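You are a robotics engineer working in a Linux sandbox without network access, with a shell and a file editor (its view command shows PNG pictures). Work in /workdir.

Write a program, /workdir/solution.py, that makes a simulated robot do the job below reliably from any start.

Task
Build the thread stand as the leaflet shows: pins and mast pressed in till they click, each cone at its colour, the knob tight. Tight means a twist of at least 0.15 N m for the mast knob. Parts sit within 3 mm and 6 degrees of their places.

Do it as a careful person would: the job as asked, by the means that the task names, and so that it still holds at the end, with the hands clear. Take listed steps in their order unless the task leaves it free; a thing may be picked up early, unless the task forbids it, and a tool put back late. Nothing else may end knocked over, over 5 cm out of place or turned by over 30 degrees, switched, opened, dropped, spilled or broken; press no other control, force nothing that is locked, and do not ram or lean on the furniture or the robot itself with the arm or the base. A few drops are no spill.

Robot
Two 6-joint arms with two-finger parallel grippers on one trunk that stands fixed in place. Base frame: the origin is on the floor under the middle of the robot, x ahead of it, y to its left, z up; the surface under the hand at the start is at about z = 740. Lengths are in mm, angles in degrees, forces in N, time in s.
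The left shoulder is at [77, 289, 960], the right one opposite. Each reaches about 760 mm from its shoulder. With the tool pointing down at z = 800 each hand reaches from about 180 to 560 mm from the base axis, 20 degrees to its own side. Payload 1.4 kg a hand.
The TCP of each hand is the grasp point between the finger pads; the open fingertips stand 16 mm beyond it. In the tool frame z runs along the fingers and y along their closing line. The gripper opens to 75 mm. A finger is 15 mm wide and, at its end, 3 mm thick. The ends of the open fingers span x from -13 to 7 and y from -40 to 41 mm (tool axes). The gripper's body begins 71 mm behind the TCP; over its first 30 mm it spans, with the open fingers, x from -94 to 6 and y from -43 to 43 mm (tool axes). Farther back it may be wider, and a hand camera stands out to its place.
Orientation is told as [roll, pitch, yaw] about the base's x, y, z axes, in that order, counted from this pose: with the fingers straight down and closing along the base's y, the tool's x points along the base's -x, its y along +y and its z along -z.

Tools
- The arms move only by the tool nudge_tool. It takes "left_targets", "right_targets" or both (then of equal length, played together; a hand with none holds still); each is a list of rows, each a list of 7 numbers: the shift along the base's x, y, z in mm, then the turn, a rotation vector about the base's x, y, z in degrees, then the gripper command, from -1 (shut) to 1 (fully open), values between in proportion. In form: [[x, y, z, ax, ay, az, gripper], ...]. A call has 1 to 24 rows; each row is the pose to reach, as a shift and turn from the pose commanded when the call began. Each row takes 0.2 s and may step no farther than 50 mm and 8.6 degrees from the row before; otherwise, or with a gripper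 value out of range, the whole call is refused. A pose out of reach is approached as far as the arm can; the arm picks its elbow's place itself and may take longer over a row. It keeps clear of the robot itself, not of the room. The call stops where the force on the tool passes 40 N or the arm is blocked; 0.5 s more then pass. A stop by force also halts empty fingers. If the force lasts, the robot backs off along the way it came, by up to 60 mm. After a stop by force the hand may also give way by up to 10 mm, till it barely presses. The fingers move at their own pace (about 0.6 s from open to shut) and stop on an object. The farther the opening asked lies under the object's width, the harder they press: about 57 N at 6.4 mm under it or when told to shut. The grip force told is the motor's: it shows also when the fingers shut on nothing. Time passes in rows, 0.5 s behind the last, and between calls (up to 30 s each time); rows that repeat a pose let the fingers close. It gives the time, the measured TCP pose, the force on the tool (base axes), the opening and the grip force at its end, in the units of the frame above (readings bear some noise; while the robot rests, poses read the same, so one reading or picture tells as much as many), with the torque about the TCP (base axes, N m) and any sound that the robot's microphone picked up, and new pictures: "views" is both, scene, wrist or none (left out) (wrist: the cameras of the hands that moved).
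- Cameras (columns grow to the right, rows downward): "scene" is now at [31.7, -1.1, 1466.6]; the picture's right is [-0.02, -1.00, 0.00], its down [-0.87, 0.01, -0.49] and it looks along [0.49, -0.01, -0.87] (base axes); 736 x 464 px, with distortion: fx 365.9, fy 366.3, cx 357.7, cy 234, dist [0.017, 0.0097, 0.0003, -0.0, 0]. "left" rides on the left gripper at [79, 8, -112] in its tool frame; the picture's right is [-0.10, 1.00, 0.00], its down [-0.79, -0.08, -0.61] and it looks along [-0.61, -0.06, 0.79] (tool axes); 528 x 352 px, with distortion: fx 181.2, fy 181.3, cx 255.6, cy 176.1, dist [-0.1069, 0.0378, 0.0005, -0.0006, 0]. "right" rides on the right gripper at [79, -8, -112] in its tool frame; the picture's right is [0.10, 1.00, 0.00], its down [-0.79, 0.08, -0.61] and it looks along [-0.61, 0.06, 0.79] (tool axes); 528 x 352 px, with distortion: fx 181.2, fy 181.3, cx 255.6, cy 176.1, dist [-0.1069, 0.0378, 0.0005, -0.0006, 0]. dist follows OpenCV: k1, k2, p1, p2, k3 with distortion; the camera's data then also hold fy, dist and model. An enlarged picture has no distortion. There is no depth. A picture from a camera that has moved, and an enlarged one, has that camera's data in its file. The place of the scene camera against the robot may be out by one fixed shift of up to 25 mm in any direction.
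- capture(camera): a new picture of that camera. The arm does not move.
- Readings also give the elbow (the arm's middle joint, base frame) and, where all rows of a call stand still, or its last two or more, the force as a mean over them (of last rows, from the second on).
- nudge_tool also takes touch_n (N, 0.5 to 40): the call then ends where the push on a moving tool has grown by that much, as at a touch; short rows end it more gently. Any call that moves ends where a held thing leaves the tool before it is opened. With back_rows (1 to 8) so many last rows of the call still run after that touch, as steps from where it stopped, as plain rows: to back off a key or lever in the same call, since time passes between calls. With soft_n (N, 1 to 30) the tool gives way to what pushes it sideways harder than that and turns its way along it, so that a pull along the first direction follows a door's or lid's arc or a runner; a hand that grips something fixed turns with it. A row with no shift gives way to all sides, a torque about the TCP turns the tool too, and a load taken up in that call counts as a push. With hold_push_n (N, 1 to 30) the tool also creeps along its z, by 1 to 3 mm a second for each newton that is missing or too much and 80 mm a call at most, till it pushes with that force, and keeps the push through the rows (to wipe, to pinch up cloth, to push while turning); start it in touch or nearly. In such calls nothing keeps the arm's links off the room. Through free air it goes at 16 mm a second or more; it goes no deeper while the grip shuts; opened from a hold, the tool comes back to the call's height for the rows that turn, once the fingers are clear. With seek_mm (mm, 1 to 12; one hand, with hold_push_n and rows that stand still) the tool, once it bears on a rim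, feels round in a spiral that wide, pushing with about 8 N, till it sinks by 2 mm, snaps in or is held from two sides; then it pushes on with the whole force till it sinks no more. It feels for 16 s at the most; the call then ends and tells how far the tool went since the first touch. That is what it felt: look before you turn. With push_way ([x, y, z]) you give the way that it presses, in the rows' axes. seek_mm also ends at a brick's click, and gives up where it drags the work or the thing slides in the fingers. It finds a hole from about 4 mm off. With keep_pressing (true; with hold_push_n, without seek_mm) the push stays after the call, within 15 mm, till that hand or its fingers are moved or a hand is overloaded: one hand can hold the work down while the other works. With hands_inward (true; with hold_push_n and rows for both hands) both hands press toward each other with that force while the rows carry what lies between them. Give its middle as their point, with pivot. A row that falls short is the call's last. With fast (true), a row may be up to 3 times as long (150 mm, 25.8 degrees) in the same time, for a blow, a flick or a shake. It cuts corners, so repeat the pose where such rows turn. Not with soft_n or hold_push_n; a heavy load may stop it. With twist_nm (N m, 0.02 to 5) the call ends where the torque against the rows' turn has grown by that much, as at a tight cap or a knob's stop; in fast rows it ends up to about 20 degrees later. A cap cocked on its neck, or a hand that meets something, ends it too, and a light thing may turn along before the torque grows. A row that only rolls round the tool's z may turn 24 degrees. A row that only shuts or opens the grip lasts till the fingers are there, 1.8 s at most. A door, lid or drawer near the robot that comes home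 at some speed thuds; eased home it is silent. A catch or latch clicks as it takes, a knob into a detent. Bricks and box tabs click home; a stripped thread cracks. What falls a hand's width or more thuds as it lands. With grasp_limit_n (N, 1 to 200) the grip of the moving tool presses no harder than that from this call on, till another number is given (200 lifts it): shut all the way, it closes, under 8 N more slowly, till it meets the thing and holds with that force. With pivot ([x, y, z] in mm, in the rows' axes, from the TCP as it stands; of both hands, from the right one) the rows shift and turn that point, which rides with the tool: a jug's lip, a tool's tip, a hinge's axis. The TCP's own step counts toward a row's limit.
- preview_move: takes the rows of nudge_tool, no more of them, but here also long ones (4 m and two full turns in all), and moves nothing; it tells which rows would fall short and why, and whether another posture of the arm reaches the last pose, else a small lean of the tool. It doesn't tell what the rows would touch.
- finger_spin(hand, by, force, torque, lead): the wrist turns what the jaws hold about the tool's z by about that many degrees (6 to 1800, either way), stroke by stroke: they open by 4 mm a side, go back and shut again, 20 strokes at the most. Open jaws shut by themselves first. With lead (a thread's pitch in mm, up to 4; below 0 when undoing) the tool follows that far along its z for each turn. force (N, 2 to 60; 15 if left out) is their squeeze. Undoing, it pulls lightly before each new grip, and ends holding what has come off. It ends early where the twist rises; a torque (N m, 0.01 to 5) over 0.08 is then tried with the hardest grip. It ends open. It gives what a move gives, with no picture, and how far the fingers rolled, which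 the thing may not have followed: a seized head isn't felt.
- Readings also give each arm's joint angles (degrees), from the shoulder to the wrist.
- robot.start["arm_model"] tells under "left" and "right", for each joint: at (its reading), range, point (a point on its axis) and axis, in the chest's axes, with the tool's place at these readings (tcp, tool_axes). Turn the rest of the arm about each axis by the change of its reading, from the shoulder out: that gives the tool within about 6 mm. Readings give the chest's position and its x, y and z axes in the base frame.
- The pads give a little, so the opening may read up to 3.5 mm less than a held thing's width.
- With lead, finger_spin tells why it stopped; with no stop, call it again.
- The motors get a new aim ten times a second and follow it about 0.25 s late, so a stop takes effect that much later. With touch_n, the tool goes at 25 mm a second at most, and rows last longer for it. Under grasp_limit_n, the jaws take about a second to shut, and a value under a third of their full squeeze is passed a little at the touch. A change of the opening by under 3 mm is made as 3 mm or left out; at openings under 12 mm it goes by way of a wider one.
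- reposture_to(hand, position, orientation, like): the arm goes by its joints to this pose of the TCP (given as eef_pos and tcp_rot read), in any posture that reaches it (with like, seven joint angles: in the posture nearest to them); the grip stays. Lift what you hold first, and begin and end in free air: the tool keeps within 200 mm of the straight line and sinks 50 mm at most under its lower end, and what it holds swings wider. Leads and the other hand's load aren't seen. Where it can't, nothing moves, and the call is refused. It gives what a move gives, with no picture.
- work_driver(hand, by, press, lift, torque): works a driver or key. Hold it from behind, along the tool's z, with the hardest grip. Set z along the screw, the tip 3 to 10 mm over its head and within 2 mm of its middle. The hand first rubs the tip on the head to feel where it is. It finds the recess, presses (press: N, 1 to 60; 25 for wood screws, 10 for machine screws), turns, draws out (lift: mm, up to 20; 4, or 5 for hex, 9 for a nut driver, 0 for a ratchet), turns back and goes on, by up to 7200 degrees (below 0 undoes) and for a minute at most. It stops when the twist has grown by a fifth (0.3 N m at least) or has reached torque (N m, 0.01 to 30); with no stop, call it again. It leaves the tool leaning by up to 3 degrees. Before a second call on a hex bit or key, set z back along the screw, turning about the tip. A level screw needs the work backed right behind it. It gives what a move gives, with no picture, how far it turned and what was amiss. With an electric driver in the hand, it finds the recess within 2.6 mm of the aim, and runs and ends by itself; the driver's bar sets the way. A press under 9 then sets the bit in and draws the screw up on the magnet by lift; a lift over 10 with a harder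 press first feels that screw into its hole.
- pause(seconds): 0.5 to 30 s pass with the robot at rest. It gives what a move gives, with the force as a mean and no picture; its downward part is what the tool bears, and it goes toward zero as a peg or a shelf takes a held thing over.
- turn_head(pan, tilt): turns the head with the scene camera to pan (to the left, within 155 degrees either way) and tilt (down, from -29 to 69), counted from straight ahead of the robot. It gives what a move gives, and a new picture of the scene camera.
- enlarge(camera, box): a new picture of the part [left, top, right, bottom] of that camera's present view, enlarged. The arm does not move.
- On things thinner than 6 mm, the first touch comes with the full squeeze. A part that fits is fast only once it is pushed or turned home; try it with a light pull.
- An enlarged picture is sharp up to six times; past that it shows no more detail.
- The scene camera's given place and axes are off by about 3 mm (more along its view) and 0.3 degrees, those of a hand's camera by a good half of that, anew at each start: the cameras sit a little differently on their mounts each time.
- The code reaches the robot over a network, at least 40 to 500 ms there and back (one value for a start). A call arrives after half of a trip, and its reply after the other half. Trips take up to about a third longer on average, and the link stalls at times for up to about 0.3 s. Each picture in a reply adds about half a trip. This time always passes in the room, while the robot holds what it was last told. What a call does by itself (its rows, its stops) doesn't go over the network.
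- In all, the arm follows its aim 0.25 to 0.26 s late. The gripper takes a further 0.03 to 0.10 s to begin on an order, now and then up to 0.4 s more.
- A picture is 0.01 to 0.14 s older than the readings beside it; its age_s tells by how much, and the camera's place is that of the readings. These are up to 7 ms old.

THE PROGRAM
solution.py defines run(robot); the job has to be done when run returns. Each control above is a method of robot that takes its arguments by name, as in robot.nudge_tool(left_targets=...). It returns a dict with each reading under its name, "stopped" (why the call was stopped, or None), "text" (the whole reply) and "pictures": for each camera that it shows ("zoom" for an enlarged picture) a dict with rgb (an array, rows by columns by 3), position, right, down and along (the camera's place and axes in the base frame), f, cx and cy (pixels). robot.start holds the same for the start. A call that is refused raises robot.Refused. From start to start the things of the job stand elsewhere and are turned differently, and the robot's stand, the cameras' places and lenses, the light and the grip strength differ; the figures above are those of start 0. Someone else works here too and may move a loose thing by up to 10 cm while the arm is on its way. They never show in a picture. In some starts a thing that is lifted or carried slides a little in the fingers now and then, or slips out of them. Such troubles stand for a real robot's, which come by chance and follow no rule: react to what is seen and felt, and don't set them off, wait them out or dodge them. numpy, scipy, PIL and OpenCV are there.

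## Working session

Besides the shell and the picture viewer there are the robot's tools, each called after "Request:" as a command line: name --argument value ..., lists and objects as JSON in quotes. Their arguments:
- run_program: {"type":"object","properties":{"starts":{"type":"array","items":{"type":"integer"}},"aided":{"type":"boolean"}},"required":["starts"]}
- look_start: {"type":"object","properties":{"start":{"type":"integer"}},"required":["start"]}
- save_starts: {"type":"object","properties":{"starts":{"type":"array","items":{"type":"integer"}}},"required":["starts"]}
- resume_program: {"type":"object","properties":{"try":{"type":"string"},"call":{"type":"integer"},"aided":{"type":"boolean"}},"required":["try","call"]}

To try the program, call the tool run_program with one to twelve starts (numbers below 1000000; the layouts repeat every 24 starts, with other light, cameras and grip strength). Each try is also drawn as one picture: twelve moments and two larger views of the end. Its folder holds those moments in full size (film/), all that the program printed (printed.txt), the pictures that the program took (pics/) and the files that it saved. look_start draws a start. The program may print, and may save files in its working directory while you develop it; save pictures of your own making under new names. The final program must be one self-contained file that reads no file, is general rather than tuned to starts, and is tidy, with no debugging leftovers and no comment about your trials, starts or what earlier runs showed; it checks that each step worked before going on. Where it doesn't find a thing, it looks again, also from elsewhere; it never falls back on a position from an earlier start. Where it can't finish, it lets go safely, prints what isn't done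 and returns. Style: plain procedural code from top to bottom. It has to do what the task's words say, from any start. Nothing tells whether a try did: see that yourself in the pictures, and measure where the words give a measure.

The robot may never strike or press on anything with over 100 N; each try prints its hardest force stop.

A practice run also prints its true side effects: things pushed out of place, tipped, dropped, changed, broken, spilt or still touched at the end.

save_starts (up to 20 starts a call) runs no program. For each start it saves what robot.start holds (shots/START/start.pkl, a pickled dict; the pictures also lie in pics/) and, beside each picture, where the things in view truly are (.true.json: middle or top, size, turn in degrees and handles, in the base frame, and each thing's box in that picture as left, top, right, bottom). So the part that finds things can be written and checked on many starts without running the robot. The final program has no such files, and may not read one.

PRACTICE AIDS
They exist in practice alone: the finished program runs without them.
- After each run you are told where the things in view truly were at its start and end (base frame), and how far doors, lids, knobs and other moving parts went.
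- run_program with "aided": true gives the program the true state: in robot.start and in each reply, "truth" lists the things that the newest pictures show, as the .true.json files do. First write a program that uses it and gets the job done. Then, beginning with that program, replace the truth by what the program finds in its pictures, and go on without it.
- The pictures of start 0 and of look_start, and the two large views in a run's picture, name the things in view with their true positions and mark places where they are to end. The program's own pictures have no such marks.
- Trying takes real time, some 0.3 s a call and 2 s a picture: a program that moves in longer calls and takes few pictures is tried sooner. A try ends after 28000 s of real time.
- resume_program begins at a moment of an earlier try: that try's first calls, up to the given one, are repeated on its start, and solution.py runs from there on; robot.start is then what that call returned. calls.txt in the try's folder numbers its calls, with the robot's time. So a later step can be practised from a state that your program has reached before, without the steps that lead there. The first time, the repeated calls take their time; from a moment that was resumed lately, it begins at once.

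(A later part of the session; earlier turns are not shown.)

```bash
cd /workdir/dev/src; cat 05_dev.py 10_head.py 20_arms.py 30_cameras.py
```

```text
import pickle, time
import numpy as np, cv2
np.set_printoptions(precision=1, suppress=True, linewidth=220)
LOGF = []
def log(*a):
    if not LOGF: LOGF.append(open('log.txt', 'w'))
    t = S.get('reading', {}).get('time', 0)
    print(f'[{S.get("calls",0)} {t:.0f}s]', *[round(float(x), 2) if isinstance(x, (float, np.floating)) else x for x in a], file=LOGF[0], flush=True)
def dump(name, view, *edge_sets):
    im = np.ascontiguousarray(view['rgb'][:, :, ::-1])
    for k, e in enumerate(edge_sets):
        if len(e):
            for p in project(view, e[:, :3]): cv2.circle(im, tuple(np.round(np.clip(p,-999,9999)).astype(int)), 1 if k else 0, [(255, 0, 255), (0, 255, 0), (0, 0, 255)][k % 3], -1)
    cv2.imwrite(f'{S.get("calls",0):04d}_{name}.jpg', im, [1, 88])
def drawn(thing, view, pose=None):
    t = thing if pose is None else dict(thing, pose=pose)
    e = placed(outline(t, view['pose'][0], 3), t['pose']); return e[visible(view, e, [thing])]
def pack(v):
    if v is None: return None
    if 'jpg' not in v: v['jpg'] = cv2.imencode('.jpg', v['rgb'], [1, 96])[1]
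    return {k: x for k, x in v.items() if k not in ('image', 'hsv', 'even', 'rgb')}
def unpack(v):
    if v is None: return None
    v = dict(v); v['rgb'] = cv2.imdecode(v['jpg'], 1); v['image'] = cv2.GaussianBlur(v['rgb'].astype(np.float32) / 255, (0, 0), .6); return v
def keep(name, view, **more):
    ix = lambda t: next((i for i, p in enumerate(S['parts']) if p is t), None)
    light = lambda t: {k: (pack(x) if k == 'view' else x) for k, x in t.items()}
    st = {k: S[k] for k in S if k not in ('robot', 'truth')}
    st['fixed'] = [light(t) for t in S['fixed']]; st['parts'] = [light(t) for t in S['parts']]; st['head'] = pack(S['head'])
    st['reading'] = {k: x for k, x in S['reading'].items() if k not in ('pictures', 'arm_model')}
    for h in HANDS: st[h] = dict(S[h], holds=ix(S[h]['holds']), lens=pack(S[h]['lens']))
    if 'thing' in more: more['thing'] = ix(more['thing'])
    pickle.dump(dict(S=st, view=pack(view), **more), open(f'{S.get("calls",0):04d}_{name}.pkl', 'wb'))
def restore(data, robot=None):
    d = pickle.load(open(data, 'rb')) if isinstance(data, str) else pickle.loads(data); S.clear(); S.update(d['S']); S['head'] = unpack(S['head'])
    for t in S['fixed'] + S['parts']: t['view'] = unpack(t.get('view'))
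    for h in HANDS: S[h]['lens'] = unpack(S[h]['lens']); S[h]['holds'] = None if S[h]['holds'] is None else S['parts'][S[h]['holds']]
    if robot is not None: S['robot'] = Spy(robot)
    return unpack(d['view']), (S['parts'][d['thing']] if d.get('thing') is not None else None)
def note(what, *a):
    if what in ('settle', 'travel', 'say'): log(what, *a)
    if what == 'locate':
        hand, view, edges, x, share, count = a
        log('locate', hand, x, share, count, '' if view['located'] else 'FAILED')
        if not view['located']: dump('nolocate', view, edges)
    if what == 'take':
        hand, thing, view, pose, share, sure = a
        log('take', tint_of(thing), difference(pose, thing['pose']), share, sure); dump('take', view, drawn(thing, view), drawn(thing, view, pose)); keep('take', view, thing=thing)
    if what == 'held':
        hand, thing, view, pose, share = a; t = inverse(tool(hand))
        log('held', tint_of(thing), difference(compose(t, pose), compose(t, thing['pose'])), share, 'w', opening(hand)); dump('held', view, drawn(thing, view), drawn(thing, view, pose)); keep('held', view, thing=thing)
    if what == 'state': state(*a)
    if what == 'look':
        hand, thing = a; p = held_pose(hand); v = close_up(hand, hull_of(dict(thing, pose=p)), 20); dump('put', v, drawn(thing, v, p))
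    if what == 'press':
        hand, force, goal, give = a; r = S['reading']; q = read_angles(hand)
        state(hand, f'press {force}', goal)
        _, J = jacobian(lambda x: difference(forward(hand, x), forward(hand, q)), q)
        tau = np.degrees(J[:3].T @ r[hand + '_force']) / 1000 + J[3:].T @ r[hand + '_ft_torque']
        log('   lead', joints(hand, S[hand]['command'])[0] - q, 'tau', tau, 'off', q - joints_for(hand, goal)[0])
    if what == 'plan':
        m = a[0]; h = m['hand']
        one = lambda t: f"tilt {np.degrees(np.arccos(-t[1][2,2])):.0f} margin {reach_margin(h,t):.0f} J {joints_for(h,t)[0].round()}"
        log('==== PLAN', tint_of(m['thing']), h, m['cost'], 'from', (m['thing']['pose'][0] - S['base'][0]).round(), 'up' if is_upright(m['thing']) else 'LYING', 'to', (m['place'][0] - S['base'][0]).round(), 'last' if m['last'] else 'VIA', 'grip', compose(inverse(m['thing']['pose']), m['take'])[0], one(m['take']), '>', one(m['give']), f'cpu {time.process_time():.0f}')
    if what == 'found':
        thing, view, score = a; log('found', tint_of(thing), score, *([(thing['pose'][0] - S['base'][0]).round(), thing['pose'][1][:, 2]] if thing['pose'] else []))
    if what == 'view':
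        name, view, things = a; dump(name, view, *[np.vstack([drawn(t, view) for t in things if t['pose'] is not None] + [np.zeros((0, 12))])]); keep(name, view)
class Spy:
    def __init__(s, robot): s.r = robot; s.start = robot.start; s.Refused = robot.Refused
    def __getattr__(s, name):
        def call(**kw):
            S['calls'] = S.get('calls', 0) + 1
            r = getattr(s.r, name)(**kw)
            if name == 'nudge_tool':
                with open('trace.pkl', 'ab') as f: pickle.dump((S['calls'], kw, {k: x for k, x in r.items() if k not in ('pictures', 'text', 'truth')}, {h: (S[h]['command'], S[h]['shoulder']) for h in HANDS}), f)
            if 'truth' in r: S['truth'] = r['truth']
            known = ('time', 'left_', 'right_', 'chest', 'head', 'left joints', 'right joints')
            extra = [l for l in r['text'].split('\n') if not l.startswith(known)]
            if name != 'enlarge' and (extra or r['stopped']): log('  SAYS', name, r['stopped'], '|', ' | '.join(l for l in extra if not r['stopped'] or r['stopped'] not in l))
            return r
        return call
def state(hand, tag='', goal=None):
    r = S['reading']; t = tool(hand)
    log(tag, hand, 'at', t[0], 'miss' if goal else '', difference(t, goal) if goal else '', 'F', r[hand + '_force'], 'T', r[hand + '_ft_torque'], 'w', r[hand + '_gripper_width'], 'g', r[hand + '_grip_force'])
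"""Builds the thread stand of the leaflet with two soft arms.

Everything is measured in pictures.  The head camera finds the base and the parts; the hand cameras
find the base again and so tell where the hands truly are, which the motors' readings do not.
Lengths are in mm, angles in degrees.
"""
import functools
import itertools

import cv2
import numpy as np
from scipy.ndimage import gaussian_filter1d

UP = np.array([0., 0., 1.])
EYE3 = np.eye(3)
DOWN = np.diag([-1., 1., -1.])
HANDS = ('left', 'right')

# Heights of the table, the mat on it and the top of the stand's base.
TABLE, MAT, DECK = 740., 751., 769.
PIN_HOLES = (122., 52., -52., -122.)

# The state of a run: the robot, its last reading, both arms and all that has been found.
S = {}


class Trouble(Exception):
    """A step did not work out."""


# ---------------------------------------------------------------- geometry

def turn(vector):
    return cv2.Rodrigues(np.radians(np.asarray(vector, float)))[0]


def turn_of(matrix):
    return np.degrees(cv2.Rodrigues(np.asarray(matrix, float))[0].ravel())


def length(vector):
    return float(np.linalg.norm(vector))


def unit(vector):
    return vector / max(length(vector), 1e-9)


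def heading(vector):
    return float(np.degrees(np.arctan2(vector[1], vector[0])))


def wrapped(angle, period=360.):
    return (angle + period / 2) % period - period / 2


def about_z(angle):
    return turn([0, 0, angle])


def leaning(yaw, tilt):
    """The tool pointing down, its tip swung outward by tilt toward the direction yaw."""
    return about_z(yaw) @ turn([0, -tilt, 0]) @ DOWN


def swing(start, end):
    """The shortest turn that brings one direction onto another."""
    axis = np.cross(start, end)
    return turn(unit(axis) * np.degrees(np.arctan2(length(axis), start @ end)))


def compose(a, b):
    """A pose is a place and three axes; both may be stacks of many."""
    return a[0] + (a[1] @ np.asarray(b[0], float)[..., None])[..., 0], a[1] @ b[1]


def inverse(a):
    back = np.swapaxes(a[1], -1, -2)
    return -(back @ a[0][..., None])[..., 0], back


def stacked(poses):
    return np.array([pose[0] for pose in poses]), np.array([pose[1] for pose in poses])


def raised(pose, height):
    return pose[0] + height * UP, pose[1]


def shifted(pose, shift):
    return pose[0] + shift, pose[1]


def between(a, b, share):
    return a[0] + share * (b[0] - a[0]), turn(share * turn_of(b[1] @ a[1].T)) @ a[1]


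def difference(a, b):
    """The shift and the turn that lead from pose b to pose a."""
    return np.r_[a[0] - b[0], turn_of(a[1] @ b[1].T)]


def displaced(pose, step):
    return pose[0] + step[:3], turn(step[3:]) @ pose[1]


def jacobian(function, x, step=1e-3):
    value = function(x)
    return value, np.stack([(function(x + step * e) - value) / step for e in np.eye(len(x))], -1)


# ---------------------------------------------------------------- the arms

UPPER_ARM, FOREARM, FOREARM_BEND, WRIST = 264., 252.24, 13.76, 74.
TCP_FROM_WRIST = np.array([44., 0., 166.3])
JOINT_LOW = np.array([-140., -80., 2., -88., 2., -118.])
JOINT_HIGH = np.array([140., 115., 175., 88., 178., 118.])
JOINT_PLAY = np.array([.05, .27, .12, .52, .52, .55])

# Spread of the errors of a reading: six joint offsets, a shift, the camera's mount (shift and turn)
# and a remainder (shift and turn) that holds only near the present posture.
ERROR_SPREAD = np.array([.6, .6, .6, 3, 3, 3, 15, 15, 15, .4, .4, .4, .3, .3, .3, .7, .7, .7, .17, .17, .17])


def side_of(hand):
    return 1. if hand == 'right' else -1.


def other(hand):
    return 'left' if hand == 'right' else 'right'


def shoulder(hand):
    return S[hand]['shoulder']


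def joints(hand, pose):
    """The joint angles for a read pose, and how far the arm is stretched between shoulder and wrist."""
    side = side_of(hand)
    x, y, z = np.moveaxis(pose[0] - pose[1] @ TCP_FROM_WRIST - shoulder(hand), -1, 0)
    azimuth = np.arctan2(y, x)
    ahead, left, up = np.moveaxis(pose[1], (-2, -1), (0, 1))
    outward = np.cos(azimuth) * ahead + np.sin(azimuth) * left
    across = np.cos(azimuth) * left - np.sin(azimuth) * ahead
    sway = -np.arcsin(np.clip(across[2], -1, 1))
    pitch = np.arctan2(outward[2], up[2]) % (2 * np.pi)
    roll = np.arctan2(across[0], across[1])
    out, high = np.hypot(x, y) - 20 - WRIST * np.sin(pitch), z - WRIST * np.cos(pitch)
    stretch = np.hypot(out, high)
    bend = np.arccos(np.clip((stretch ** 2 - UPPER_ARM ** 2 - FOREARM ** 2) / (2 * UPPER_ARM * FOREARM), -1, 1))
    lift = np.arctan2(out, high) - np.arctan2(FOREARM * np.sin(bend), UPPER_ARM + FOREARM * np.cos(bend))
    elbow = bend + np.radians(FOREARM_BEND)
    angles = [side * azimuth, lift, elbow, pitch - lift - elbow, np.pi / 2 + side * sway, side * roll]
    return np.degrees(np.stack(angles, -1)), stretch


def forward(hand, angles):
    side = side_of(hand)
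    slopes = np.radians([angles[1], angles[1] + angles[2] - FOREARM_BEND, angles[1:4].sum()])
    links = np.array([UPPER_ARM, FOREARM, WRIST])
    plane = about_z(side * angles[0])
    axes = plane @ turn([0, angles[1:4].sum(), 0]) @ turn([side * (angles[4] - 90), 0, 0]) @ about_z(side * angles[5])
    wrist = shoulder(hand) + plane @ [20 + links @ np.sin(slopes), 0, links @ np.cos(slopes)]
    return wrist + axes @ TCP_FROM_WRIST, axes


def true_of(hand, read, errors=None):
    """Where the tool truly is at a read pose."""
    e = S[hand]['errors'] if errors is None else errors
    place, axes = forward(hand, joints(hand, read)[0] + e[:6])
    return displaced((place + e[6:9] + axes @ e[9:12], axes @ turn(e[12:15])), e[15:])


def joints_for(hand, true):
    """The joint readings at which the tool truly has a pose, and the arm's stretch there."""
    e = S[hand]['errors']
    place, axes = displaced(true, -e[15:])
    axes = axes @ turn(-e[12:15])
    angles, stretch = joints(hand, (place - e[6:9] - axes @ e[9:12], axes))
    return angles - e[:6], stretch


def reach_margin(hand, true):
    """What is left to the arm's limits at a pose, in mm of stretch or thirds of a degree."""
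    angles, stretch = joints_for(hand, true)
    angular = 3 * np.minimum(angles - JOINT_LOW, JOINT_HIGH - angles).min(-1)
    return np.minimum(np.minimum(512 - stretch, stretch - 170), angular)


def reading(hand):
    roll, pitch, yaw = S['reading'][hand + '_tcp_rot']
    axes = about_z(yaw) @ turn([0, pitch, 0]) @ turn([roll, 0, 0]) @ DOWN
    return np.array(S['reading'][hand + '_eef_pos'], float), axes


def tool(hand):
    return true_of(hand, reading(hand))


def opening(hand):
    return float(S['reading'][hand + '_gripper_width'])


def start_arms():
    for hand in HANDS:
        start = S['robot'].start
        picture = start['pictures'][hand]
        read = reading(hand)
        mount = compose(inverse(read), camera_pose(picture))
        axis = np.array(start['chest position'], float) + start['arm_model'][hand]['point'][0]
        S[hand] = dict(
            shoulder=np.array([axis[0], axis[1], start['chest position'][2]]), command=read, grip=1., holds=None,
            errors=np.zeros(21), doubt=np.diag(ERROR_SPREAD ** 2), checked_at=None, lens=picture,
            mount=mount, told_mount=mount)


def read_angles(hand):
    return joints(hand, reading(hand))[0]


def send(hand, reads, grips=None, views='none', **options):
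    """Plays read poses, 24 rows to a call, till something stops the hand; returns the last reply."""
    arm = S[hand]
    grips = [arm['grip']] * len(reads) if grips is None else grips
    for first in range(0, len(reads), 24):
        last = min(first + 24, len(reads)) - 1
        rows = [[float(v) for v in (*difference(reads[k], arm['command']), grips[k])] for k in range(first, last + 1)]
        S['reading'] = reply = S['robot'].nudge_tool(**{hand + '_targets': rows}, views=views, **options)
        S['heard'] += reply['text'].partition('heard:')[2].partition('\n')[0]
        arm['command'], arm['grip'] = reads[last], grips[last]
        if reply['stopped'] or 'hold_push_n' in options:
            arm['command'] = reading(hand)
        if reply['stopped']:
            break
    return reply


def rows_to(start, end, shift=48., angle=8.3):
    step = difference(end, start)
    count = int(np.ceil(max(length(step[:3]) / shift, length(step[3:]) / angle, 1e-6)))
    return [between(start, end, (k + 1) / count) for k in range(count)]


def drive(hand, postures, rest=1, **options):
    """Commands one set of joint angles after the other, and repeats the last."""
    reads = [S[hand]['command']]
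    for angles in postures:
        reads += rows_to(reads[-1], forward(hand, angles))
    return send(hand, reads[1:] + reads[-1:] * rest, **options)


def move(hand, *poses, shift=38., **options):
    """Moves through true poses, with a little more for the joints' friction; returns why it stopped."""
    path = [tool(hand)]
    for pose in poses:
        path += rows_to(path[-1], pose, shift, 7.)
    angles = joints_for(hand, stacked(path))[0]
    return drive(hand, angles[1:] + JOINT_PLAY * np.clip(np.diff(angles, axis=0) / .1, -1, 1), **options)['stopped']


def anchor(hand):
    """In free air the command cannot lie farther off than the joints' friction allows; the rest is sag or drift."""
    angles = read_angles(hand)
    lead = joints(hand, S[hand]['command'])[0] - angles
    S[hand]['command'] = forward(hand, angles + np.clip(lead, -JOINT_PLAY, JOINT_PLAY))


def miss_of(hand, goal, point):
    """The way from a point of the tool to where a pose would have it."""
    return compose(goal, (point, EYE3))[0] - compose(tool(hand), (point, EYE3))[0]


def joint_slopes(hand, angles, point):
    """How a point of the tool moves with each joint, in mm a degree."""
    return jacobian(lambda a: compose(forward(hand, a), (point, EYE3))[0], angles)[1]


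def settle(hand, goal, within=1., point=(0, 0, 0), along=UP, tries=12):
    """Creeps up to a true pose till a point of the tool is near a line through its place, or the tool touches.

    The wrist's joints stick too much for small steps, so these are left to the first three.
    """
    for attempt in range(tries):
        anchor(hand)
        angles, miss = read_angles(hand), miss_of(hand, goal, point)
        askew = length(difference(goal, tool(hand))[3:]) > 1.2 + attempt / 10
        if length(miss - miss[2] * along) < within + attempt / 15 and abs(miss[2]) < 1.5 + attempt / 10 and not askew:
            break
        way = joints_for(hand, goal)[0] - angles
        if not askew:
            way = np.r_[.8 * np.linalg.solve(joint_slopes(hand, angles, point)[:, :3], miss), 0, 0, 0]
        if drive(hand, [angles + way + JOINT_PLAY * np.clip(way / .1, -1, 1)], rest=2, touch_n=10)['stopped']:
            break
    note('settle', hand, attempt, miss - miss[2] * along, miss[2], difference(goal, tool(hand))[3:])  #DEV


def grip_for(width):
    return float(np.clip(width / 37.5 - 1, -1, 1))


def set_opening(hand, width, **options):
    return send(hand, [S[hand]['command']] * 2, [grip_for(width)] * 2, **options)

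# ---------------------------------------------------------------- cameras and edges

GREY = np.array([.33, .34, .33])


def camera_pose(picture):
    axes = np.stack([picture['right'], picture['down'], picture['along']], 1)
    u, _, v = np.linalg.svd(axes)
    return np.array(picture['position'], float), u @ v


def project(view, points, pose=None):
    place, axes = view['pose'] if pose is None else pose
    local = (np.asarray(points, float) - place) @ axes
    depth = np.maximum(local[..., 2], 1.)
    x, y = local[..., 0] / depth, local[..., 1] / depth
    if 'dist' in view:
        r2 = np.minimum(x * x + y * y, 4.)
        k = 1 + r2 * (view['dist'][0] + r2 * view['dist'][1])
        x, y = k * x, k * y
    return np.stack([view['f'] * x + view['cx'], view.get('fy', view['f']) * y + view['cy']], -1)


def in_view(view, points, border=4):
    height, width = view['rgb'].shape[:2]
    pixels = project(view, points)
    ray = np.asarray(points, float) - view['pose'][0]
    ahead = ray @ view['pose'][1][:, 2] > .4 * np.linalg.norm(ray, axis=-1)
    return ahead & (pixels >= border).all(-1) & (pixels <= [width - 1 - border, height - 1 - border]).all(-1)


def on_level(view, pixels, height):
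    """The points at a height that pixels of an undistorted view show."""
    pixels = np.asarray(pixels, float)
    local = np.concatenate([(pixels - [view['cx'], view['cy']]) / view['f'], np.ones(pixels.shape[:-1] + (1,))], -1)
    rays = local @ view['pose'][1].T
    return view['pose'][0] + rays * ((height - view['pose'][0][2]) / np.minimum(rays[..., 2], -.02))[..., None]


def view_of(picture, camera):
    """A picture with its camera's true pose, as far as that is known."""
    view = dict(picture, camera=camera, cx=picture['cx'] - .5, cy=picture['cy'] - .5,
                image=cv2.GaussianBlur(picture['rgb'].astype(np.float32) / 255, (0, 0), .6))
    if camera == 'scene':
        view['pose'] = displaced(camera_pose(picture), S['head_error'])
    else:
        view['read'] = compose(camera_pose(picture), inverse(S[camera]['told_mount']))
        view['opening'] = opening(camera)
        view['pose'] = compose(true_of(camera, view['read']), S[camera]['mount'])
    return view


def lens_of(camera):
    return S['head'] if camera == 'scene' else S[camera]['lens']


def enlarged(camera, box=None):
    """A sharp picture of a box of a camera's view, or of all of it."""
    height, width = lens_of(camera)['rgb'].shape[:2]
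    left, top, right, bottom = (0, 0, width - 1, height - 1) if box is None else box
    wide = min(max(right - left, (bottom - top) * width / height, width / 6), width - 1)
    high = wide * (height - 1) / (width - 1)
    x = np.clip((left + right - wide) / 2, 0, width - 1 - wide)
    y = np.clip((top + bottom - high) / 2, 0, height - 1 - high)
    reply = S['robot'].enlarge(camera=camera, box=[float(v) for v in (x, y, x + wide, y + high)])
    return view_of(reply['pictures']['zoom'], camera)


def close_up(camera, points, margin=10.):
    """A sharp picture that just shows the points, with a margin in mm round them."""
    lens = lens_of(camera)
    pose = displaced(camera_pose(lens), S['head_error']) if camera == 'scene' else compose(tool(camera), S[camera]['mount'])
    points = np.atleast_2d(points)
    pixels = project(lens, points, pose)
    spare = margin * lens['f'] / np.linalg.norm(points - pose[0], axis=1).min()
    return enlarged(camera, np.r_[pixels.min(0) - spare, pixels.max(0) + spare])


# An edge sample is a row: its point, the way out of the shape, the way along the edge, and the colour
# step expected on the way out (zeros: any step).

def line_edge(start, end, outward, spacing, step=(0, 0, 0)):
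    start, end = np.asarray(start, float), np.asarray(end, float)
    count = max(2, int(length(end - start) / spacing))
    points = start + ((np.arange(count) + .7) / (count + .4))[:, None] * (end - start)
    return np.c_[points, np.tile(np.r_[outward, unit(end - start), step], (count, 1))]


def box_edges(x0, x1, y0, y1, z, spacing, step=(0, 0, 0)):
    return np.vstack([line_edge((x0, y0, z), (x1, y0, z), (0, -1, 0), spacing, step),
                      line_edge((x1, y0, z), (x1, y1, z), (1, 0, 0), spacing, step),
                      line_edge((x1, y1, z), (x0, y1, z), (0, 1, 0), spacing, step),
                      line_edge((x0, y1, z), (x0, y0, z), (-1, 0, 0), spacing, step)])


def ring_edge(centre, radius, count, step=(0, 0, 0)):
    angles = (np.arange(count) + .5) * 2 * np.pi / count
    outward = np.c_[np.cos(angles), np.sin(angles), np.zeros(count)]
    return np.c_[centre + radius * outward, outward, np.cross(UP, outward), np.tile(step, (count, 1))]


def placed(edges, pose):
    place, axes = pose
    return np.c_[edges[:, :3] @ axes.T + place, edges[:, 3:6] @ axes.T, edges[:, 6:9] @ axes.T, edges[:, 9:]]


def edge_normals(view, edges, pose=None):
    pixels = project(view, edges[:, :3], pose)
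    along = project(view, edges[:, :3] + .05 * edges[:, 6:9], pose) - pixels
    outward = project(view, edges[:, :3] + .05 * edges[:, 3:6], pose) - pixels
    normals = np.c_[along[:, 1], -along[:, 0]] / np.maximum(np.linalg.norm(along, axis=1), 1e-9)[:, None]
    return pixels, normals * np.where((normals * outward).sum(1) < 0, -1, 1)[:, None]


def find_edges(view, edges, reach, pose=None):
    """Looks across each edge sample, by up to reach pixels: the pixels found, their normals, which were."""
    pixels, normals = edge_normals(view, edges, pose)
    offsets = np.arange(-np.ceil(reach) - 2, np.ceil(reach) + 2.1, .5)
    spots = (pixels[:, None] + offsets[:, None] * normals[:, None]).astype(np.float32)
    colours = cv2.remap(view['image'], spots[..., 0], spots[..., 1], cv2.INTER_LINEAR, borderMode=cv2.BORDER_REPLICATE)
    slopes = 2 * gaussian_filter1d(colours, max(1.6, reach / 5), axis=1, order=1)
    signed = edges[:, 9:].any(1)[:, None]
    strength = np.where(signed, (slopes * edges[:, None, 9:]).sum(2), .6 * np.linalg.norm(slopes, axis=2))
    before, here, after = strength[:, 3:-5], strength[:, 4:-4], strength[:, 5:-3]
    score = np.where((here >= before) & (here > after) & (here > .008), np.sqrt(np.abs(here)), 0)
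    best = (score * np.exp(-.5 * (offsets[4:-4] / reach) ** 2)).argmax(1)
    rows = np.arange(len(edges))
    a, b, c = before[rows, best], here[rows, best], after[rows, best]
    offset = offsets[4:-4][best] + np.clip(.25 * (a - c) / np.minimum(a - 2 * b + c, -1e-9), -.5, .5)
    return pixels + offset[:, None] * normals, normals, score[rows, best] > 0


def fit_edges(scenes, prior, reaches, start=None):
    """Fits numbers with a prior spread (a covariance) to edges in pictures.

    scenes(x) lists (view, edges, camera pose).  Returns the numbers, what the pictures alone tell of them
    (an information matrix), and the share and the number of the samples that lie on an edge.
    """
    stiffness = np.linalg.inv(prior)
    x = np.zeros(len(prior)) if start is None else np.array(start, float)
    told, good = 0 * prior, np.zeros(0, bool)
    for reach in reaches:
        found = [find_edges(view, edges, reach, pose) for view, edges, pose in scenes(x) if len(edges)]
        if not found:
            break
        pixels, normals, seen = (np.concatenate(part) for part in zip(*found))

        def misses(numbers):
            drawn = np.vstack([project(view, edges[:, :3], pose) for view, edges, pose in scenes(numbers)])
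            return ((drawn - pixels) * normals).sum(1)

        miss, slope = jacobian(misses, x)
        scale = max(.35, reach / 4)
        step = np.zeros(len(x))
        for _ in range(6):
            weight = seen / (1 + ((miss + slope @ step) / scale) ** 2) / (2.5 * scale) ** 2
            told = slope.T * weight @ slope
            step = -np.linalg.solve(told + stiffness, slope.T * weight @ miss + stiffness @ x)
        x = x + step
        good = seen & (np.abs(miss + slope @ step) < 1.)
    return x, told, float(good.mean()) if len(good) else 0., int(good.sum())
```

```bash
cd /workdir/dev/src; cat 40_shapes.py 50_base.py
```

```text
# ---------------------------------------------------------------- shapes

# A thing is a dict with its kind and its pose: the middle of its foot, and its axes with z along it.
# It is made of pieces, each from one height to another: round with two radii, or square with two half sides.
SHAPES = {
    'pin': (('round', 0, 74, 4, 4), ('round', 74, 82, 4, 1.5)),
    'disc': (('round', 0, 4.8, 24.8, 24.8),),
    'holder': (('round', 0, 9.5, 12.5, 12.5), ('round', 9.5, 30.2, 12.5, 9.5)),
    'cone': (('round', 0, 75.5, 24.2, 17.2), ('round', 75.5, 86, 9, 8.5)),
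    'mast': (('square', 0, 160.3, 5, 7), ('square', 160.3, 165, 4, 4), ('round', 165, 176.5, 3, 3)),
    'bar': (('square', 0, 8, 9, 138),),
    'knob': (('round', 0, 6, 7, 7), ('round', 6, 16.3, 12.7, 12.7), ('round', 16.3, 19.3, 11.5, 7.9)),
    'base': (('square', 0, 18, 45.5, 158),),
    'rack': (('square', 0, 20.4, 14, 82),),
    'block': (('square', 0, 23, 18, 20),),
    'cleats': (('square', 0, 10, 54, 166),),
    'mat': (('square', 0, 11, 174, 374),),
    'leaflet': (('square', 0, 302, 1, 212),),
    'plate': (('square', 0, 150, 150, 415),),
}

# The mouths of the holes in a thing: at which height, how far along y, and their radius.
MOUTHS = {
    'disc': ((0, 0, 4.8), (4.8, 0, 4.8)),
    'holder': ((0, 0, 4.4), (30.2, 0, 4.4)),
    'cone': ((0, 0, 14), (86, 0, 6.8)),
    'bar': tuple((z, y, 3.6) for z in (0, 8) for y in PIN_HOLES),
    'knob': ((0, 0, 3.2),),
}


def distance_to(thing, points):
    """How far points lie outside a thing (inside: below zero)."""
    local = (points - thing['pose'][0]) @ thing['pose'][1]
    x, y, z = np.abs(local[..., 0]), np.abs(local[..., 1]), local[..., 2]
    distance = np.inf
    for form, low, high, a, b in SHAPES[thing['kind']]:
        if form == 'round':
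            across = np.hypot(x, y) - np.interp(z, (low, high), (a, b))
        else:
            across = np.hypot(np.maximum(x - a, 0), np.maximum(y - b, 0)) + np.minimum(np.maximum(x - a, y - b), 0)
        along = np.maximum(low - z, z - high)
        outside = np.hypot(np.maximum(across, 0), np.maximum(along, 0))
        distance = np.minimum(distance, outside + np.minimum(np.maximum(across, along), 0))
    return distance


def height_of(kind):
    return SHAPES[kind][-1][2]


def is_round(kind):
    return SHAPES[kind][0][0] == 'round'


@functools.cache
def hull_points(kind):
    """Points all over the outside of a thing, in its own axes."""
    points = []
    for form, low, high, a, b in SHAPES[kind]:
        for share in np.linspace(0, 1, 2 + int((high - low) / 25)):
            z = low + share * (high - low)
            if form == 'round':
                points += list(ring_edge(z * UP, a + share * (b - a), 16 if a > 5 else 8)[:, :3])
            else:
                points += [(x, y, z) for x in (-a, a) for y in np.linspace(-b, b, 2 + int(b / 10))]
    return np.array(points, float)


@functools.cache
def size_of(kind):
    """The radius of a ball that holds a thing."""
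    return float(np.linalg.norm(hull_points(kind) - height_of(kind) / 2 * UP, axis=1).max())


def hull_of(thing):
    return hull_points(thing['kind']) @ thing['pose'][1].T + thing['pose'][0]


def point_of(thing, height):
    return thing['pose'][0] + thing['pose'][1][:, 2] * height


def middle_of(thing):
    return point_of(thing, height_of(thing['kind']) / 2)


def outline(thing, eye, spacing):
    """The edges of a thing that show from a place, in its own axes."""
    kind, eye = thing['kind'], (eye - thing['pose'][0]) @ thing['pose'][1]
    edges = []
    for form, low, high, a, b in SHAPES[kind]:
        if form == 'square':
            edges += [box_edges(-a, a, -b, b, z, spacing) for z in (low, high)]
            edges += [line_edge((x, y, low), (x, y, high), (x, y, 0), spacing) for x in (-a, a) for y in (-b, b)]
            continue
        edges += [ring_edge(z * UP, radius, 4 + int(6.3 * radius / spacing)) for z, radius in ((low, a), (high, b))
                  if kind in ('cone', 'knob') or z in (0, height_of(kind))]
        facing = (a + (b - a) / (high - low) * (eye[2] - low)) / max(length(eye[:2]), 1e-6)
        for side in (-1, 1) if abs(facing) < 1 else ():
            out = about_z(heading(eye) + side * np.degrees(np.arccos(facing)))[:, 0]
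            edges.append(line_edge(a * out + low * UP, b * out + high * UP, out, spacing))
    edges += [ring_edge(np.array([0, y, z]), radius, 4 + int(6.3 * radius / spacing)) for z, y, radius in MOUTHS.get(kind, ())]
    edges = np.vstack(edges)
    rays = eye - edges[:, :3]
    steps = 2 * size_of(kind) * .65 ** np.arange(12)[:, None] / np.linalg.norm(rays, axis=1)[:, None, None]
    depth = distance_to(dict(kind=kind, pose=(np.zeros(3), EYE3)), edges[:, None, :3] + steps * rays[:, None])
    return edges[depth.min(1) > -.12]


# A finger's sections from its tip back: z, the least x and the thickness (tool axes).
FINGER = np.array([(16, -9, 3), (0, -18, 7), (-20, -30, 14), (-42, -48, 24), (-60, -56, 26)], float)

# A finger's outline as its hand's camera sees it: lines from point to point, and the way out along y.
FINGER_OUTLINE = (((4.8, 3.8, 14.8), (4.8, 7.9, -8.2), 1), ((4.8, 9.5, -13.2), (4.8, 15.8, -28.2), 1),
                  ((4.8, 0, 14.8), (-5.7, 0, 14.8), -1), ((-5.7, 0, 14.8), (-25.3, 0, -10.2), -1))


def finger_points(width):
    """Points all over the two fingers, in the tool's axes."""
    points = []
    for z in (16, 8, 0, -10, -20, -31, -42, -52, -60):
        low, thick = (np.interp(-z, -FINGER[:, 0], FINGER[:, k]) for k in (1, 2))
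        points += [(x, y + width / 2, z) for x in np.linspace(low, 5, 2 + int(-low / 15)) for y in (0, thick)]
    return np.array(points), np.array(points) * [1, -1, 1]


def hand_balls(hand):
    """Balls (x, y, z, radius) in the tool's axes that cover the shut hand, and how each goes along as it opens."""
    lens, axes = S[hand]['mount']
    camera = lens - 11 * axes[:, 2]
    body = [(x, y, -73, 12) for x in (-84, -64, -44, -24, -4) for y in (-42, -14, 14, 42)]
    body += [(-44, 0, -112, 32), (-44, 0, -150, 34), (-44, 0, -185, 45), (-85, 0, -105, 18), (*camera, 19)]
    body += [(x, camera[1], -124, 10) for x in (5, 25, 45, 65)]
    fingers = finger_points(0)
    balls = np.vstack([np.c_[np.vstack(fingers), np.zeros(2 * len(fingers[0]))], body])
    return balls, np.r_[np.repeat([.5, -.5], len(fingers[0])), np.zeros(len(body))]


def forearm_points(hand, poses):
    """Points along the forearm and the wrist, for a stack of the tool's poses."""
    first, second, third, fourth = np.radians(joints_for(hand, poses)[0].T[:4])
    slopes = np.stack([second, second + third - np.radians(FOREARM_BEND), second + third + fourth], 1)
    links = np.array([(UPPER_ARM, FOREARM * share, 0) for share in (.4, .6, .8, 1)] + [(UPPER_ARM, FOREARM, WRIST)]).T
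    out, azimuth = 20 + np.sin(slopes) @ links, side_of(hand) * first[:, None]
    points = np.stack([out * np.cos(azimuth), out * np.sin(azimuth), np.cos(slopes) @ links], -1)
    return points + shoulder(hand) + S[hand]['errors'][6:9]


def gaps(points, radii, things, far=40.):
    """For each row of balls, the least gap to any of the things, up to far."""
    least = np.full(len(points), float(far))
    low, high = points.min(1) - radii.max() - far, points.max(1) + radii.max() + far
    for thing in things:
        hull = hull_of(thing)
        rows = np.flatnonzero((low < hull.max(0)).all(1) & (high > hull.min(0)).all(1))
        offsets = np.abs(points[rows] - (hull.max(0) + hull.min(0)) / 2) - np.ptp(hull, axis=0) / 2
        row, column = np.nonzero(np.maximum(np.maximum(offsets[..., 0], offsets[..., 1]), offsets[..., 2]) < radii + far)
        np.minimum.at(least, rows[row], distance_to(thing, points[rows[row], column]) - radii[column])
    return least


def arm_points(hand, poses, widths):
    """The balls of a hand and its forearm in the room, for a stack of poses: their middles and their radii."""
    balls, spread = hand_balls(hand)
    points = balls[:, :3] @ np.swapaxes(poses[1], 1, 2) + poses[0][:, None]
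    points += spread[:, None] * (np.reshape(widths, (-1, 1)) * poses[1][:, :, 1])[:, None]
    forearm = forearm_points(hand, poses)
    return np.concatenate([points, forearm], 1), np.r_[balls[:, 3], np.full(forearm.shape[1], 40.)]


def standing_things(without=()):
    held = [S[hand]['holds'] for hand in HANDS]
    return [thing for thing in S['fixed'] + S['parts']
            if thing['pose'] is not None and not any(thing is t for t in (*without, *held))]


def held_pose(hand, tool_pose=None):
    return compose(tool(hand) if tool_pose is None else tool_pose, S[hand]['holds']['in_hand'])


def hidden(view, points, without=()):
    """Which points other things or the camera's own hand hide in a view."""
    eye = view['pose'][0]
    rays = eye - points
    far = np.linalg.norm(rays, axis=1)
    rays = rays / far[:, None]
    things = [thing for thing in standing_things(without) if thing['kind'] not in ('plate', 'mat', 'cleats')]
    things += [dict(kind=S[hand]['holds']['kind'], pose=held_pose(hand)) for hand in HANDS
               if S[hand]['holds'] is not None and not any(S[hand]['holds'] is t for t in without)]
    covered = np.zeros(len(points), bool)
    for thing in things:
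        size = size_of(thing['kind'])
        closest = ((middle_of(thing) - points) * rays).sum(1)
        near = np.linalg.norm(points + closest[:, None] * rays - middle_of(thing), axis=1) < size + 2
        if near.any():
            steps = np.clip(closest[near, None] + np.arange(-size, size + 3, 3.), 4, far[near, None])
            gaps = distance_to(thing, points[near, None] + steps[..., None] * rays[near, None]).min(1)
            covered[near] |= gaps < (-.5 if thing['kind'] in ('base', 'disc') else 1.)
    if view['camera'] in HANDS:
        mask = np.zeros(view['rgb'].shape[:2], np.uint8)
        body = np.array([(x, y, z) for x in (-94, 6) for y in (-55, 55) for z in (-60, -115)], float)
        for piece in (*finger_points(view['opening']), body):
            corners = np.clip(project(view, piece, S[view['camera']]['mount']), -9000, 9000)
            cv2.fillConvexPoly(mask, cv2.convexHull(corners.astype(np.int32)), 1)
        mask = cv2.dilate(mask, np.ones((int(view['f'] / 35) | 1,) * 2, np.uint8))
        u, v = np.clip(project(view, points), 0, np.array(mask.shape[::-1]) - 1).astype(int).T
        covered |= mask[v, u] > 0
    return covered


def visible(view, edges, without=()):
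    keep = in_view(view, edges[:, :3])
    keep[keep] = ~hidden(view, edges[keep, :3], without)
    return keep

# ---------------------------------------------------------------- the base, and the hands' true places

COLOURS = {'yellow': (.85, .68, .12), 'green': (.2, .58, .28), 'red': (.75, .13, .13), 'blue': (.13, .3, .72)}
CREAM = np.array([.88, .84, .68])


def base_edges(colours=None):
    """The edges of the base and of the mat under it, from the top of the mast's hole."""
    edges = [box_edges(-55, 36, -158, 158, 0, 7, -GREY), box_edges(-5.3, 5.3, -7.3, 7.3, 0, 4, GREY),
             box_edges(-244.3, 104, -374, 374, MAT - DECK, 14, (.7, .3, 0))]
    for k, y in enumerate(PIN_HOLES):
        step = unit(CREAM - COLOURS[colours[k]]) * .6 if colours else (0, 0, 0)
        edges += [box_edges(-50.1, -33.1, y - 17, y + 17, .45, 5, step), ring_edge(np.array([0, y, 0]), 4.3, 8, GREY)]
    return np.vstack(edges)


def on_base(x=0., y=0., z=0.):
    return compose(S['base'], (np.array([x, y, z]), EYE3))


def plan_view(view, height, x_range, y_range, scale):
    """The view laid flat on a level: rows run along x, columns along y."""
    x, y = np.meshgrid(np.arange(*x_range, scale), np.arange(*y_range, scale), indexing='ij')
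    pixels = project(view, np.stack([x, y, 0 * x + height], -1)).astype(np.float32)
    return cv2.remap(view['image'], pixels[..., 0], pixels[..., 1], cv2.INTER_LINEAR)


def spot_base(view):
    """The rough pose of the base: a long pale board on a dark ground."""
    flat = plan_view(view, DECK, (150, 850), (-550, 550), 3.) @ GREY.astype(np.float32)
    x, y = np.meshgrid(np.arange(-40, 41) * 3., np.arange(-70, 71) * 3., indexing='ij')
    best = (-1, None)
    for yaw in np.arange(-24, 25, 3):
        u, v, _ = np.moveaxis(np.stack([x, y, 0 * x], -1) @ about_z(yaw), -1, 0)
        pattern = ((u > -58) & (u < 36) & (np.abs(v) < 158)).astype(np.float32)
        for hole in PIN_HOLES:
            pattern[(u > -50) & (u < -33) & (np.abs(v - hole) < 17)] = .5
        mask = ((u > -100) & (u < 80) & (np.abs(v) < 195)).astype(np.float32)
        match = np.nan_to_num(cv2.matchTemplate(flat, pattern, cv2.TM_CCOEFF_NORMED, mask=mask), posinf=0)
        _, score, _, (column, row) = cv2.minMaxLoc(match)
        if score > best[0]:
            best = (score, (np.array([150 + 3. * (row + 40), -550 + 3. * (column + 70), DECK]), about_z(yaw)))
    return best[1] if best[0] > .55 else None


def fit_base(views, spread, reaches, colours=None):
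    """Fits the base's place and turn, and the head camera's height and lean."""
    model, base, error = base_edges(colours), S['base'], S['head_error']
    shown = [model[in_view(view, placed(model, base)[:, :3])] for view in views]

    def outcome(x):
        return (base[0] + [x[0], x[1], 0], about_z(x[2]) @ base[1]), error + [0, 0, x[3], x[4], x[5], 0]

    def scenes(x):
        pose, head = outcome(x)
        return [(view, placed(edges, pose), displaced(camera_pose(view), head)) for view, edges in zip(views, shown)]

    x, _, share, _ = fit_edges(scenes, np.diag(np.square(spread)), reaches)
    S['base'], S['head_error'] = outcome(x)
    for view in views:
        view['pose'] = displaced(camera_pose(view), S['head_error'])
    return share


def colour_at(view, point):
    u, v = np.round(project(view, point)).astype(int)
    return view['image'][max(v - 2, 0):v + 3, max(u - 2, 0):u + 3].reshape(-1, 3).mean(0)


def read_labels(view):
    """The colour of the label before each pin hole."""
    seen = [unit(colour_at(view, on_base(-41.5, y)[0])) for y in PIN_HOLES]
    return max(itertools.permutations(COLOURS),
               key=lambda order: sum(colour @ unit(np.array(COLOURS[name])) for colour, name in zip(seen, order)))


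def find_base():
    for pan, tilt in ((-3, 57), (-3, 48), (15, 57), (-20, 57)):
        S['head'] = S['robot'].turn_head(pan=pan, tilt=tilt)['pictures']['scene']
        S['head_error'] = np.zeros(6)
        view = enlarged('scene')
        S['base'] = spot_base(view)
        if S['base'] is None:
            continue
        fit_base([view], (10, 10, 3, 15, .1, .1), (7, 5, 4, 3, 2, 2))
        near = close_up('scene', [on_base(x, y)[0] for x in (-60, 40) for y in (-160, 160)], 15)
        S['labels'] = read_labels(near)
        if fit_base([near, view], (5, 5, 1, 8, .25, .25), (6, 4, 3, 2, 1.5), S['labels']) > .6:
            S['marks'] = placed(base_edges(S['labels']), S['base'])
            S['fixed'] += [dict(kind='mat', pose=on_base(-70, 0, TABLE - DECK))]
            S['fixed'] += [dict(kind=kind, pose=on_base(-9.5, 0, MAT - DECK)) for kind in ('cleats', 'base')]
            return
    raise Trouble('the base is not to be seen')


def find_mount(hand, views):
    """Finds where a hand's camera truly sits, by the open fingers in one more picture added to the views."""
    arm = S[hand]
    picture = send(hand, [arm['command']], views='wrist')['pictures'][hand]
    arm['told_mount'] = compose(inverse(reading(hand)), camera_pose(picture))
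    gap = np.array([0, opening(hand) / 2, 0])
    edges = np.vstack([line_edge((start + gap) * side, (end + gap) * side, (0, out * side[1], 0), 1.5, GREY)
                       for start, end, out in FINGER_OUTLINE for side in ((1, 1, 1), (1, -1, 1))])
    views.append(close_up(hand, placed(edges, tool(hand))[:, :3], 8))
    shift, _, share, _ = fit_edges(lambda x: [(view, edges, shifted(arm['told_mount'], x)) for view in views],
                                   2.25 * EYE3, (12, 9, 6, 4, 2.5, 1.5))
    note('say', 'mount', hand, arm['told_mount'][0], shift, share)  #DEV
    arm['mount'] = shifted(arm['told_mount'], shift * (share > .5))


def rough_turn(view, edges):
    """The turn of a hand camera that lays the edges best on its picture."""
    soft = cv2.GaussianBlur(view['image'], (0, 0), 2)
    across, down = cv2.Sobel(soft, -1, 1, 0) / 8, cv2.Sobel(soft, -1, 0, 1) / 8
    limit = np.array(soft.shape[1::-1]) - 1
    best = (-np.inf, None)
    for angles in itertools.product(np.arange(-15, 15.1, 1.25), np.arange(-15, 15.1, 1.25), (-6, -3, 0, 3, 6)):
        step = np.r_[0, 0, 0, view['pose'][1] @ angles]
        pixels, normals = edge_normals(view, edges, displaced(view['pose'], step))
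        inside = ((pixels > 0) & (pixels < limit)).all(1)
        u, v = np.round(pixels[inside]).astype(int).T
        slopes = across[v, u] * normals[inside, :1] + down[v, u] * normals[inside, 1:]
        score = np.tanh((slopes * edges[inside, 9:]).sum(1) / .03).sum()
        if score > best[0]:
            best = (score, step)
    return best[1]


def locate(hand, view=None):
    """Corrects a hand's errors by the base and the mat in its camera's picture; returns the view."""
    arm = S[hand]
    view = enlarged(hand) if view is None else view
    if arm['checked_at'] is not None:
        gone = difference(view['read'], arm['checked_at'])
        keep = np.r_[np.ones(15), np.full(6, .9 * np.exp(-length(gone[:3]) / 120 - length(gone[3:]) / 25))]
        arm['errors'] = arm['errors'] * keep
        arm['doubt'] = arm['doubt'] * np.outer(keep, keep) + np.diag((1 - keep ** 2) * ERROR_SPREAD ** 2)
    arm['checked_at'] = view['read']
    view['pose'] = pose = compose(true_of(hand, view['read']), arm['mount'])
    _, slope = jacobian(lambda e: difference(compose(true_of(hand, view['read'], e), arm['mount']), pose),
                        arm['errors'], .01)
    prior = slope @ arm['doubt'] @ slope.T
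    vague = np.sqrt(np.trace(prior[3:, 3:])) > 1.5
    start = rough_turn(view, S['marks'][::2][in_view(view, S['marks'][::2, :3])]) if vague else np.zeros(6)
    view['pose'] = displaced(pose, start)
    edges = S['marks'][visible(view, S['marks'])]
    reaches = (10, 8, 6, 4, 3, 2, 1.5) if vague else np.array([4, 2.5, 1.5]) * max(1, view['f'] / 250)
    x, told, share, count = fit_edges(lambda x: [(view, edges, displaced(pose, x))], prior, reaches, start)
    view['located'] = count >= (120 if vague else 25) and share > (.6 if vague else .45)
    note('locate', hand, view, edges, x, share, count)  #DEV
    if view['located']:
        gain = arm['doubt'] @ slope.T @ np.linalg.inv(prior)
        arm['errors'] = arm['errors'] + gain @ x
        arm['doubt'] = arm['doubt'] - gain @ (prior - np.linalg.inv(np.linalg.inv(prior) + told)) @ gain.T
    view['pose'] = compose(true_of(hand, view['read']), arm['mount'])
    return view
```

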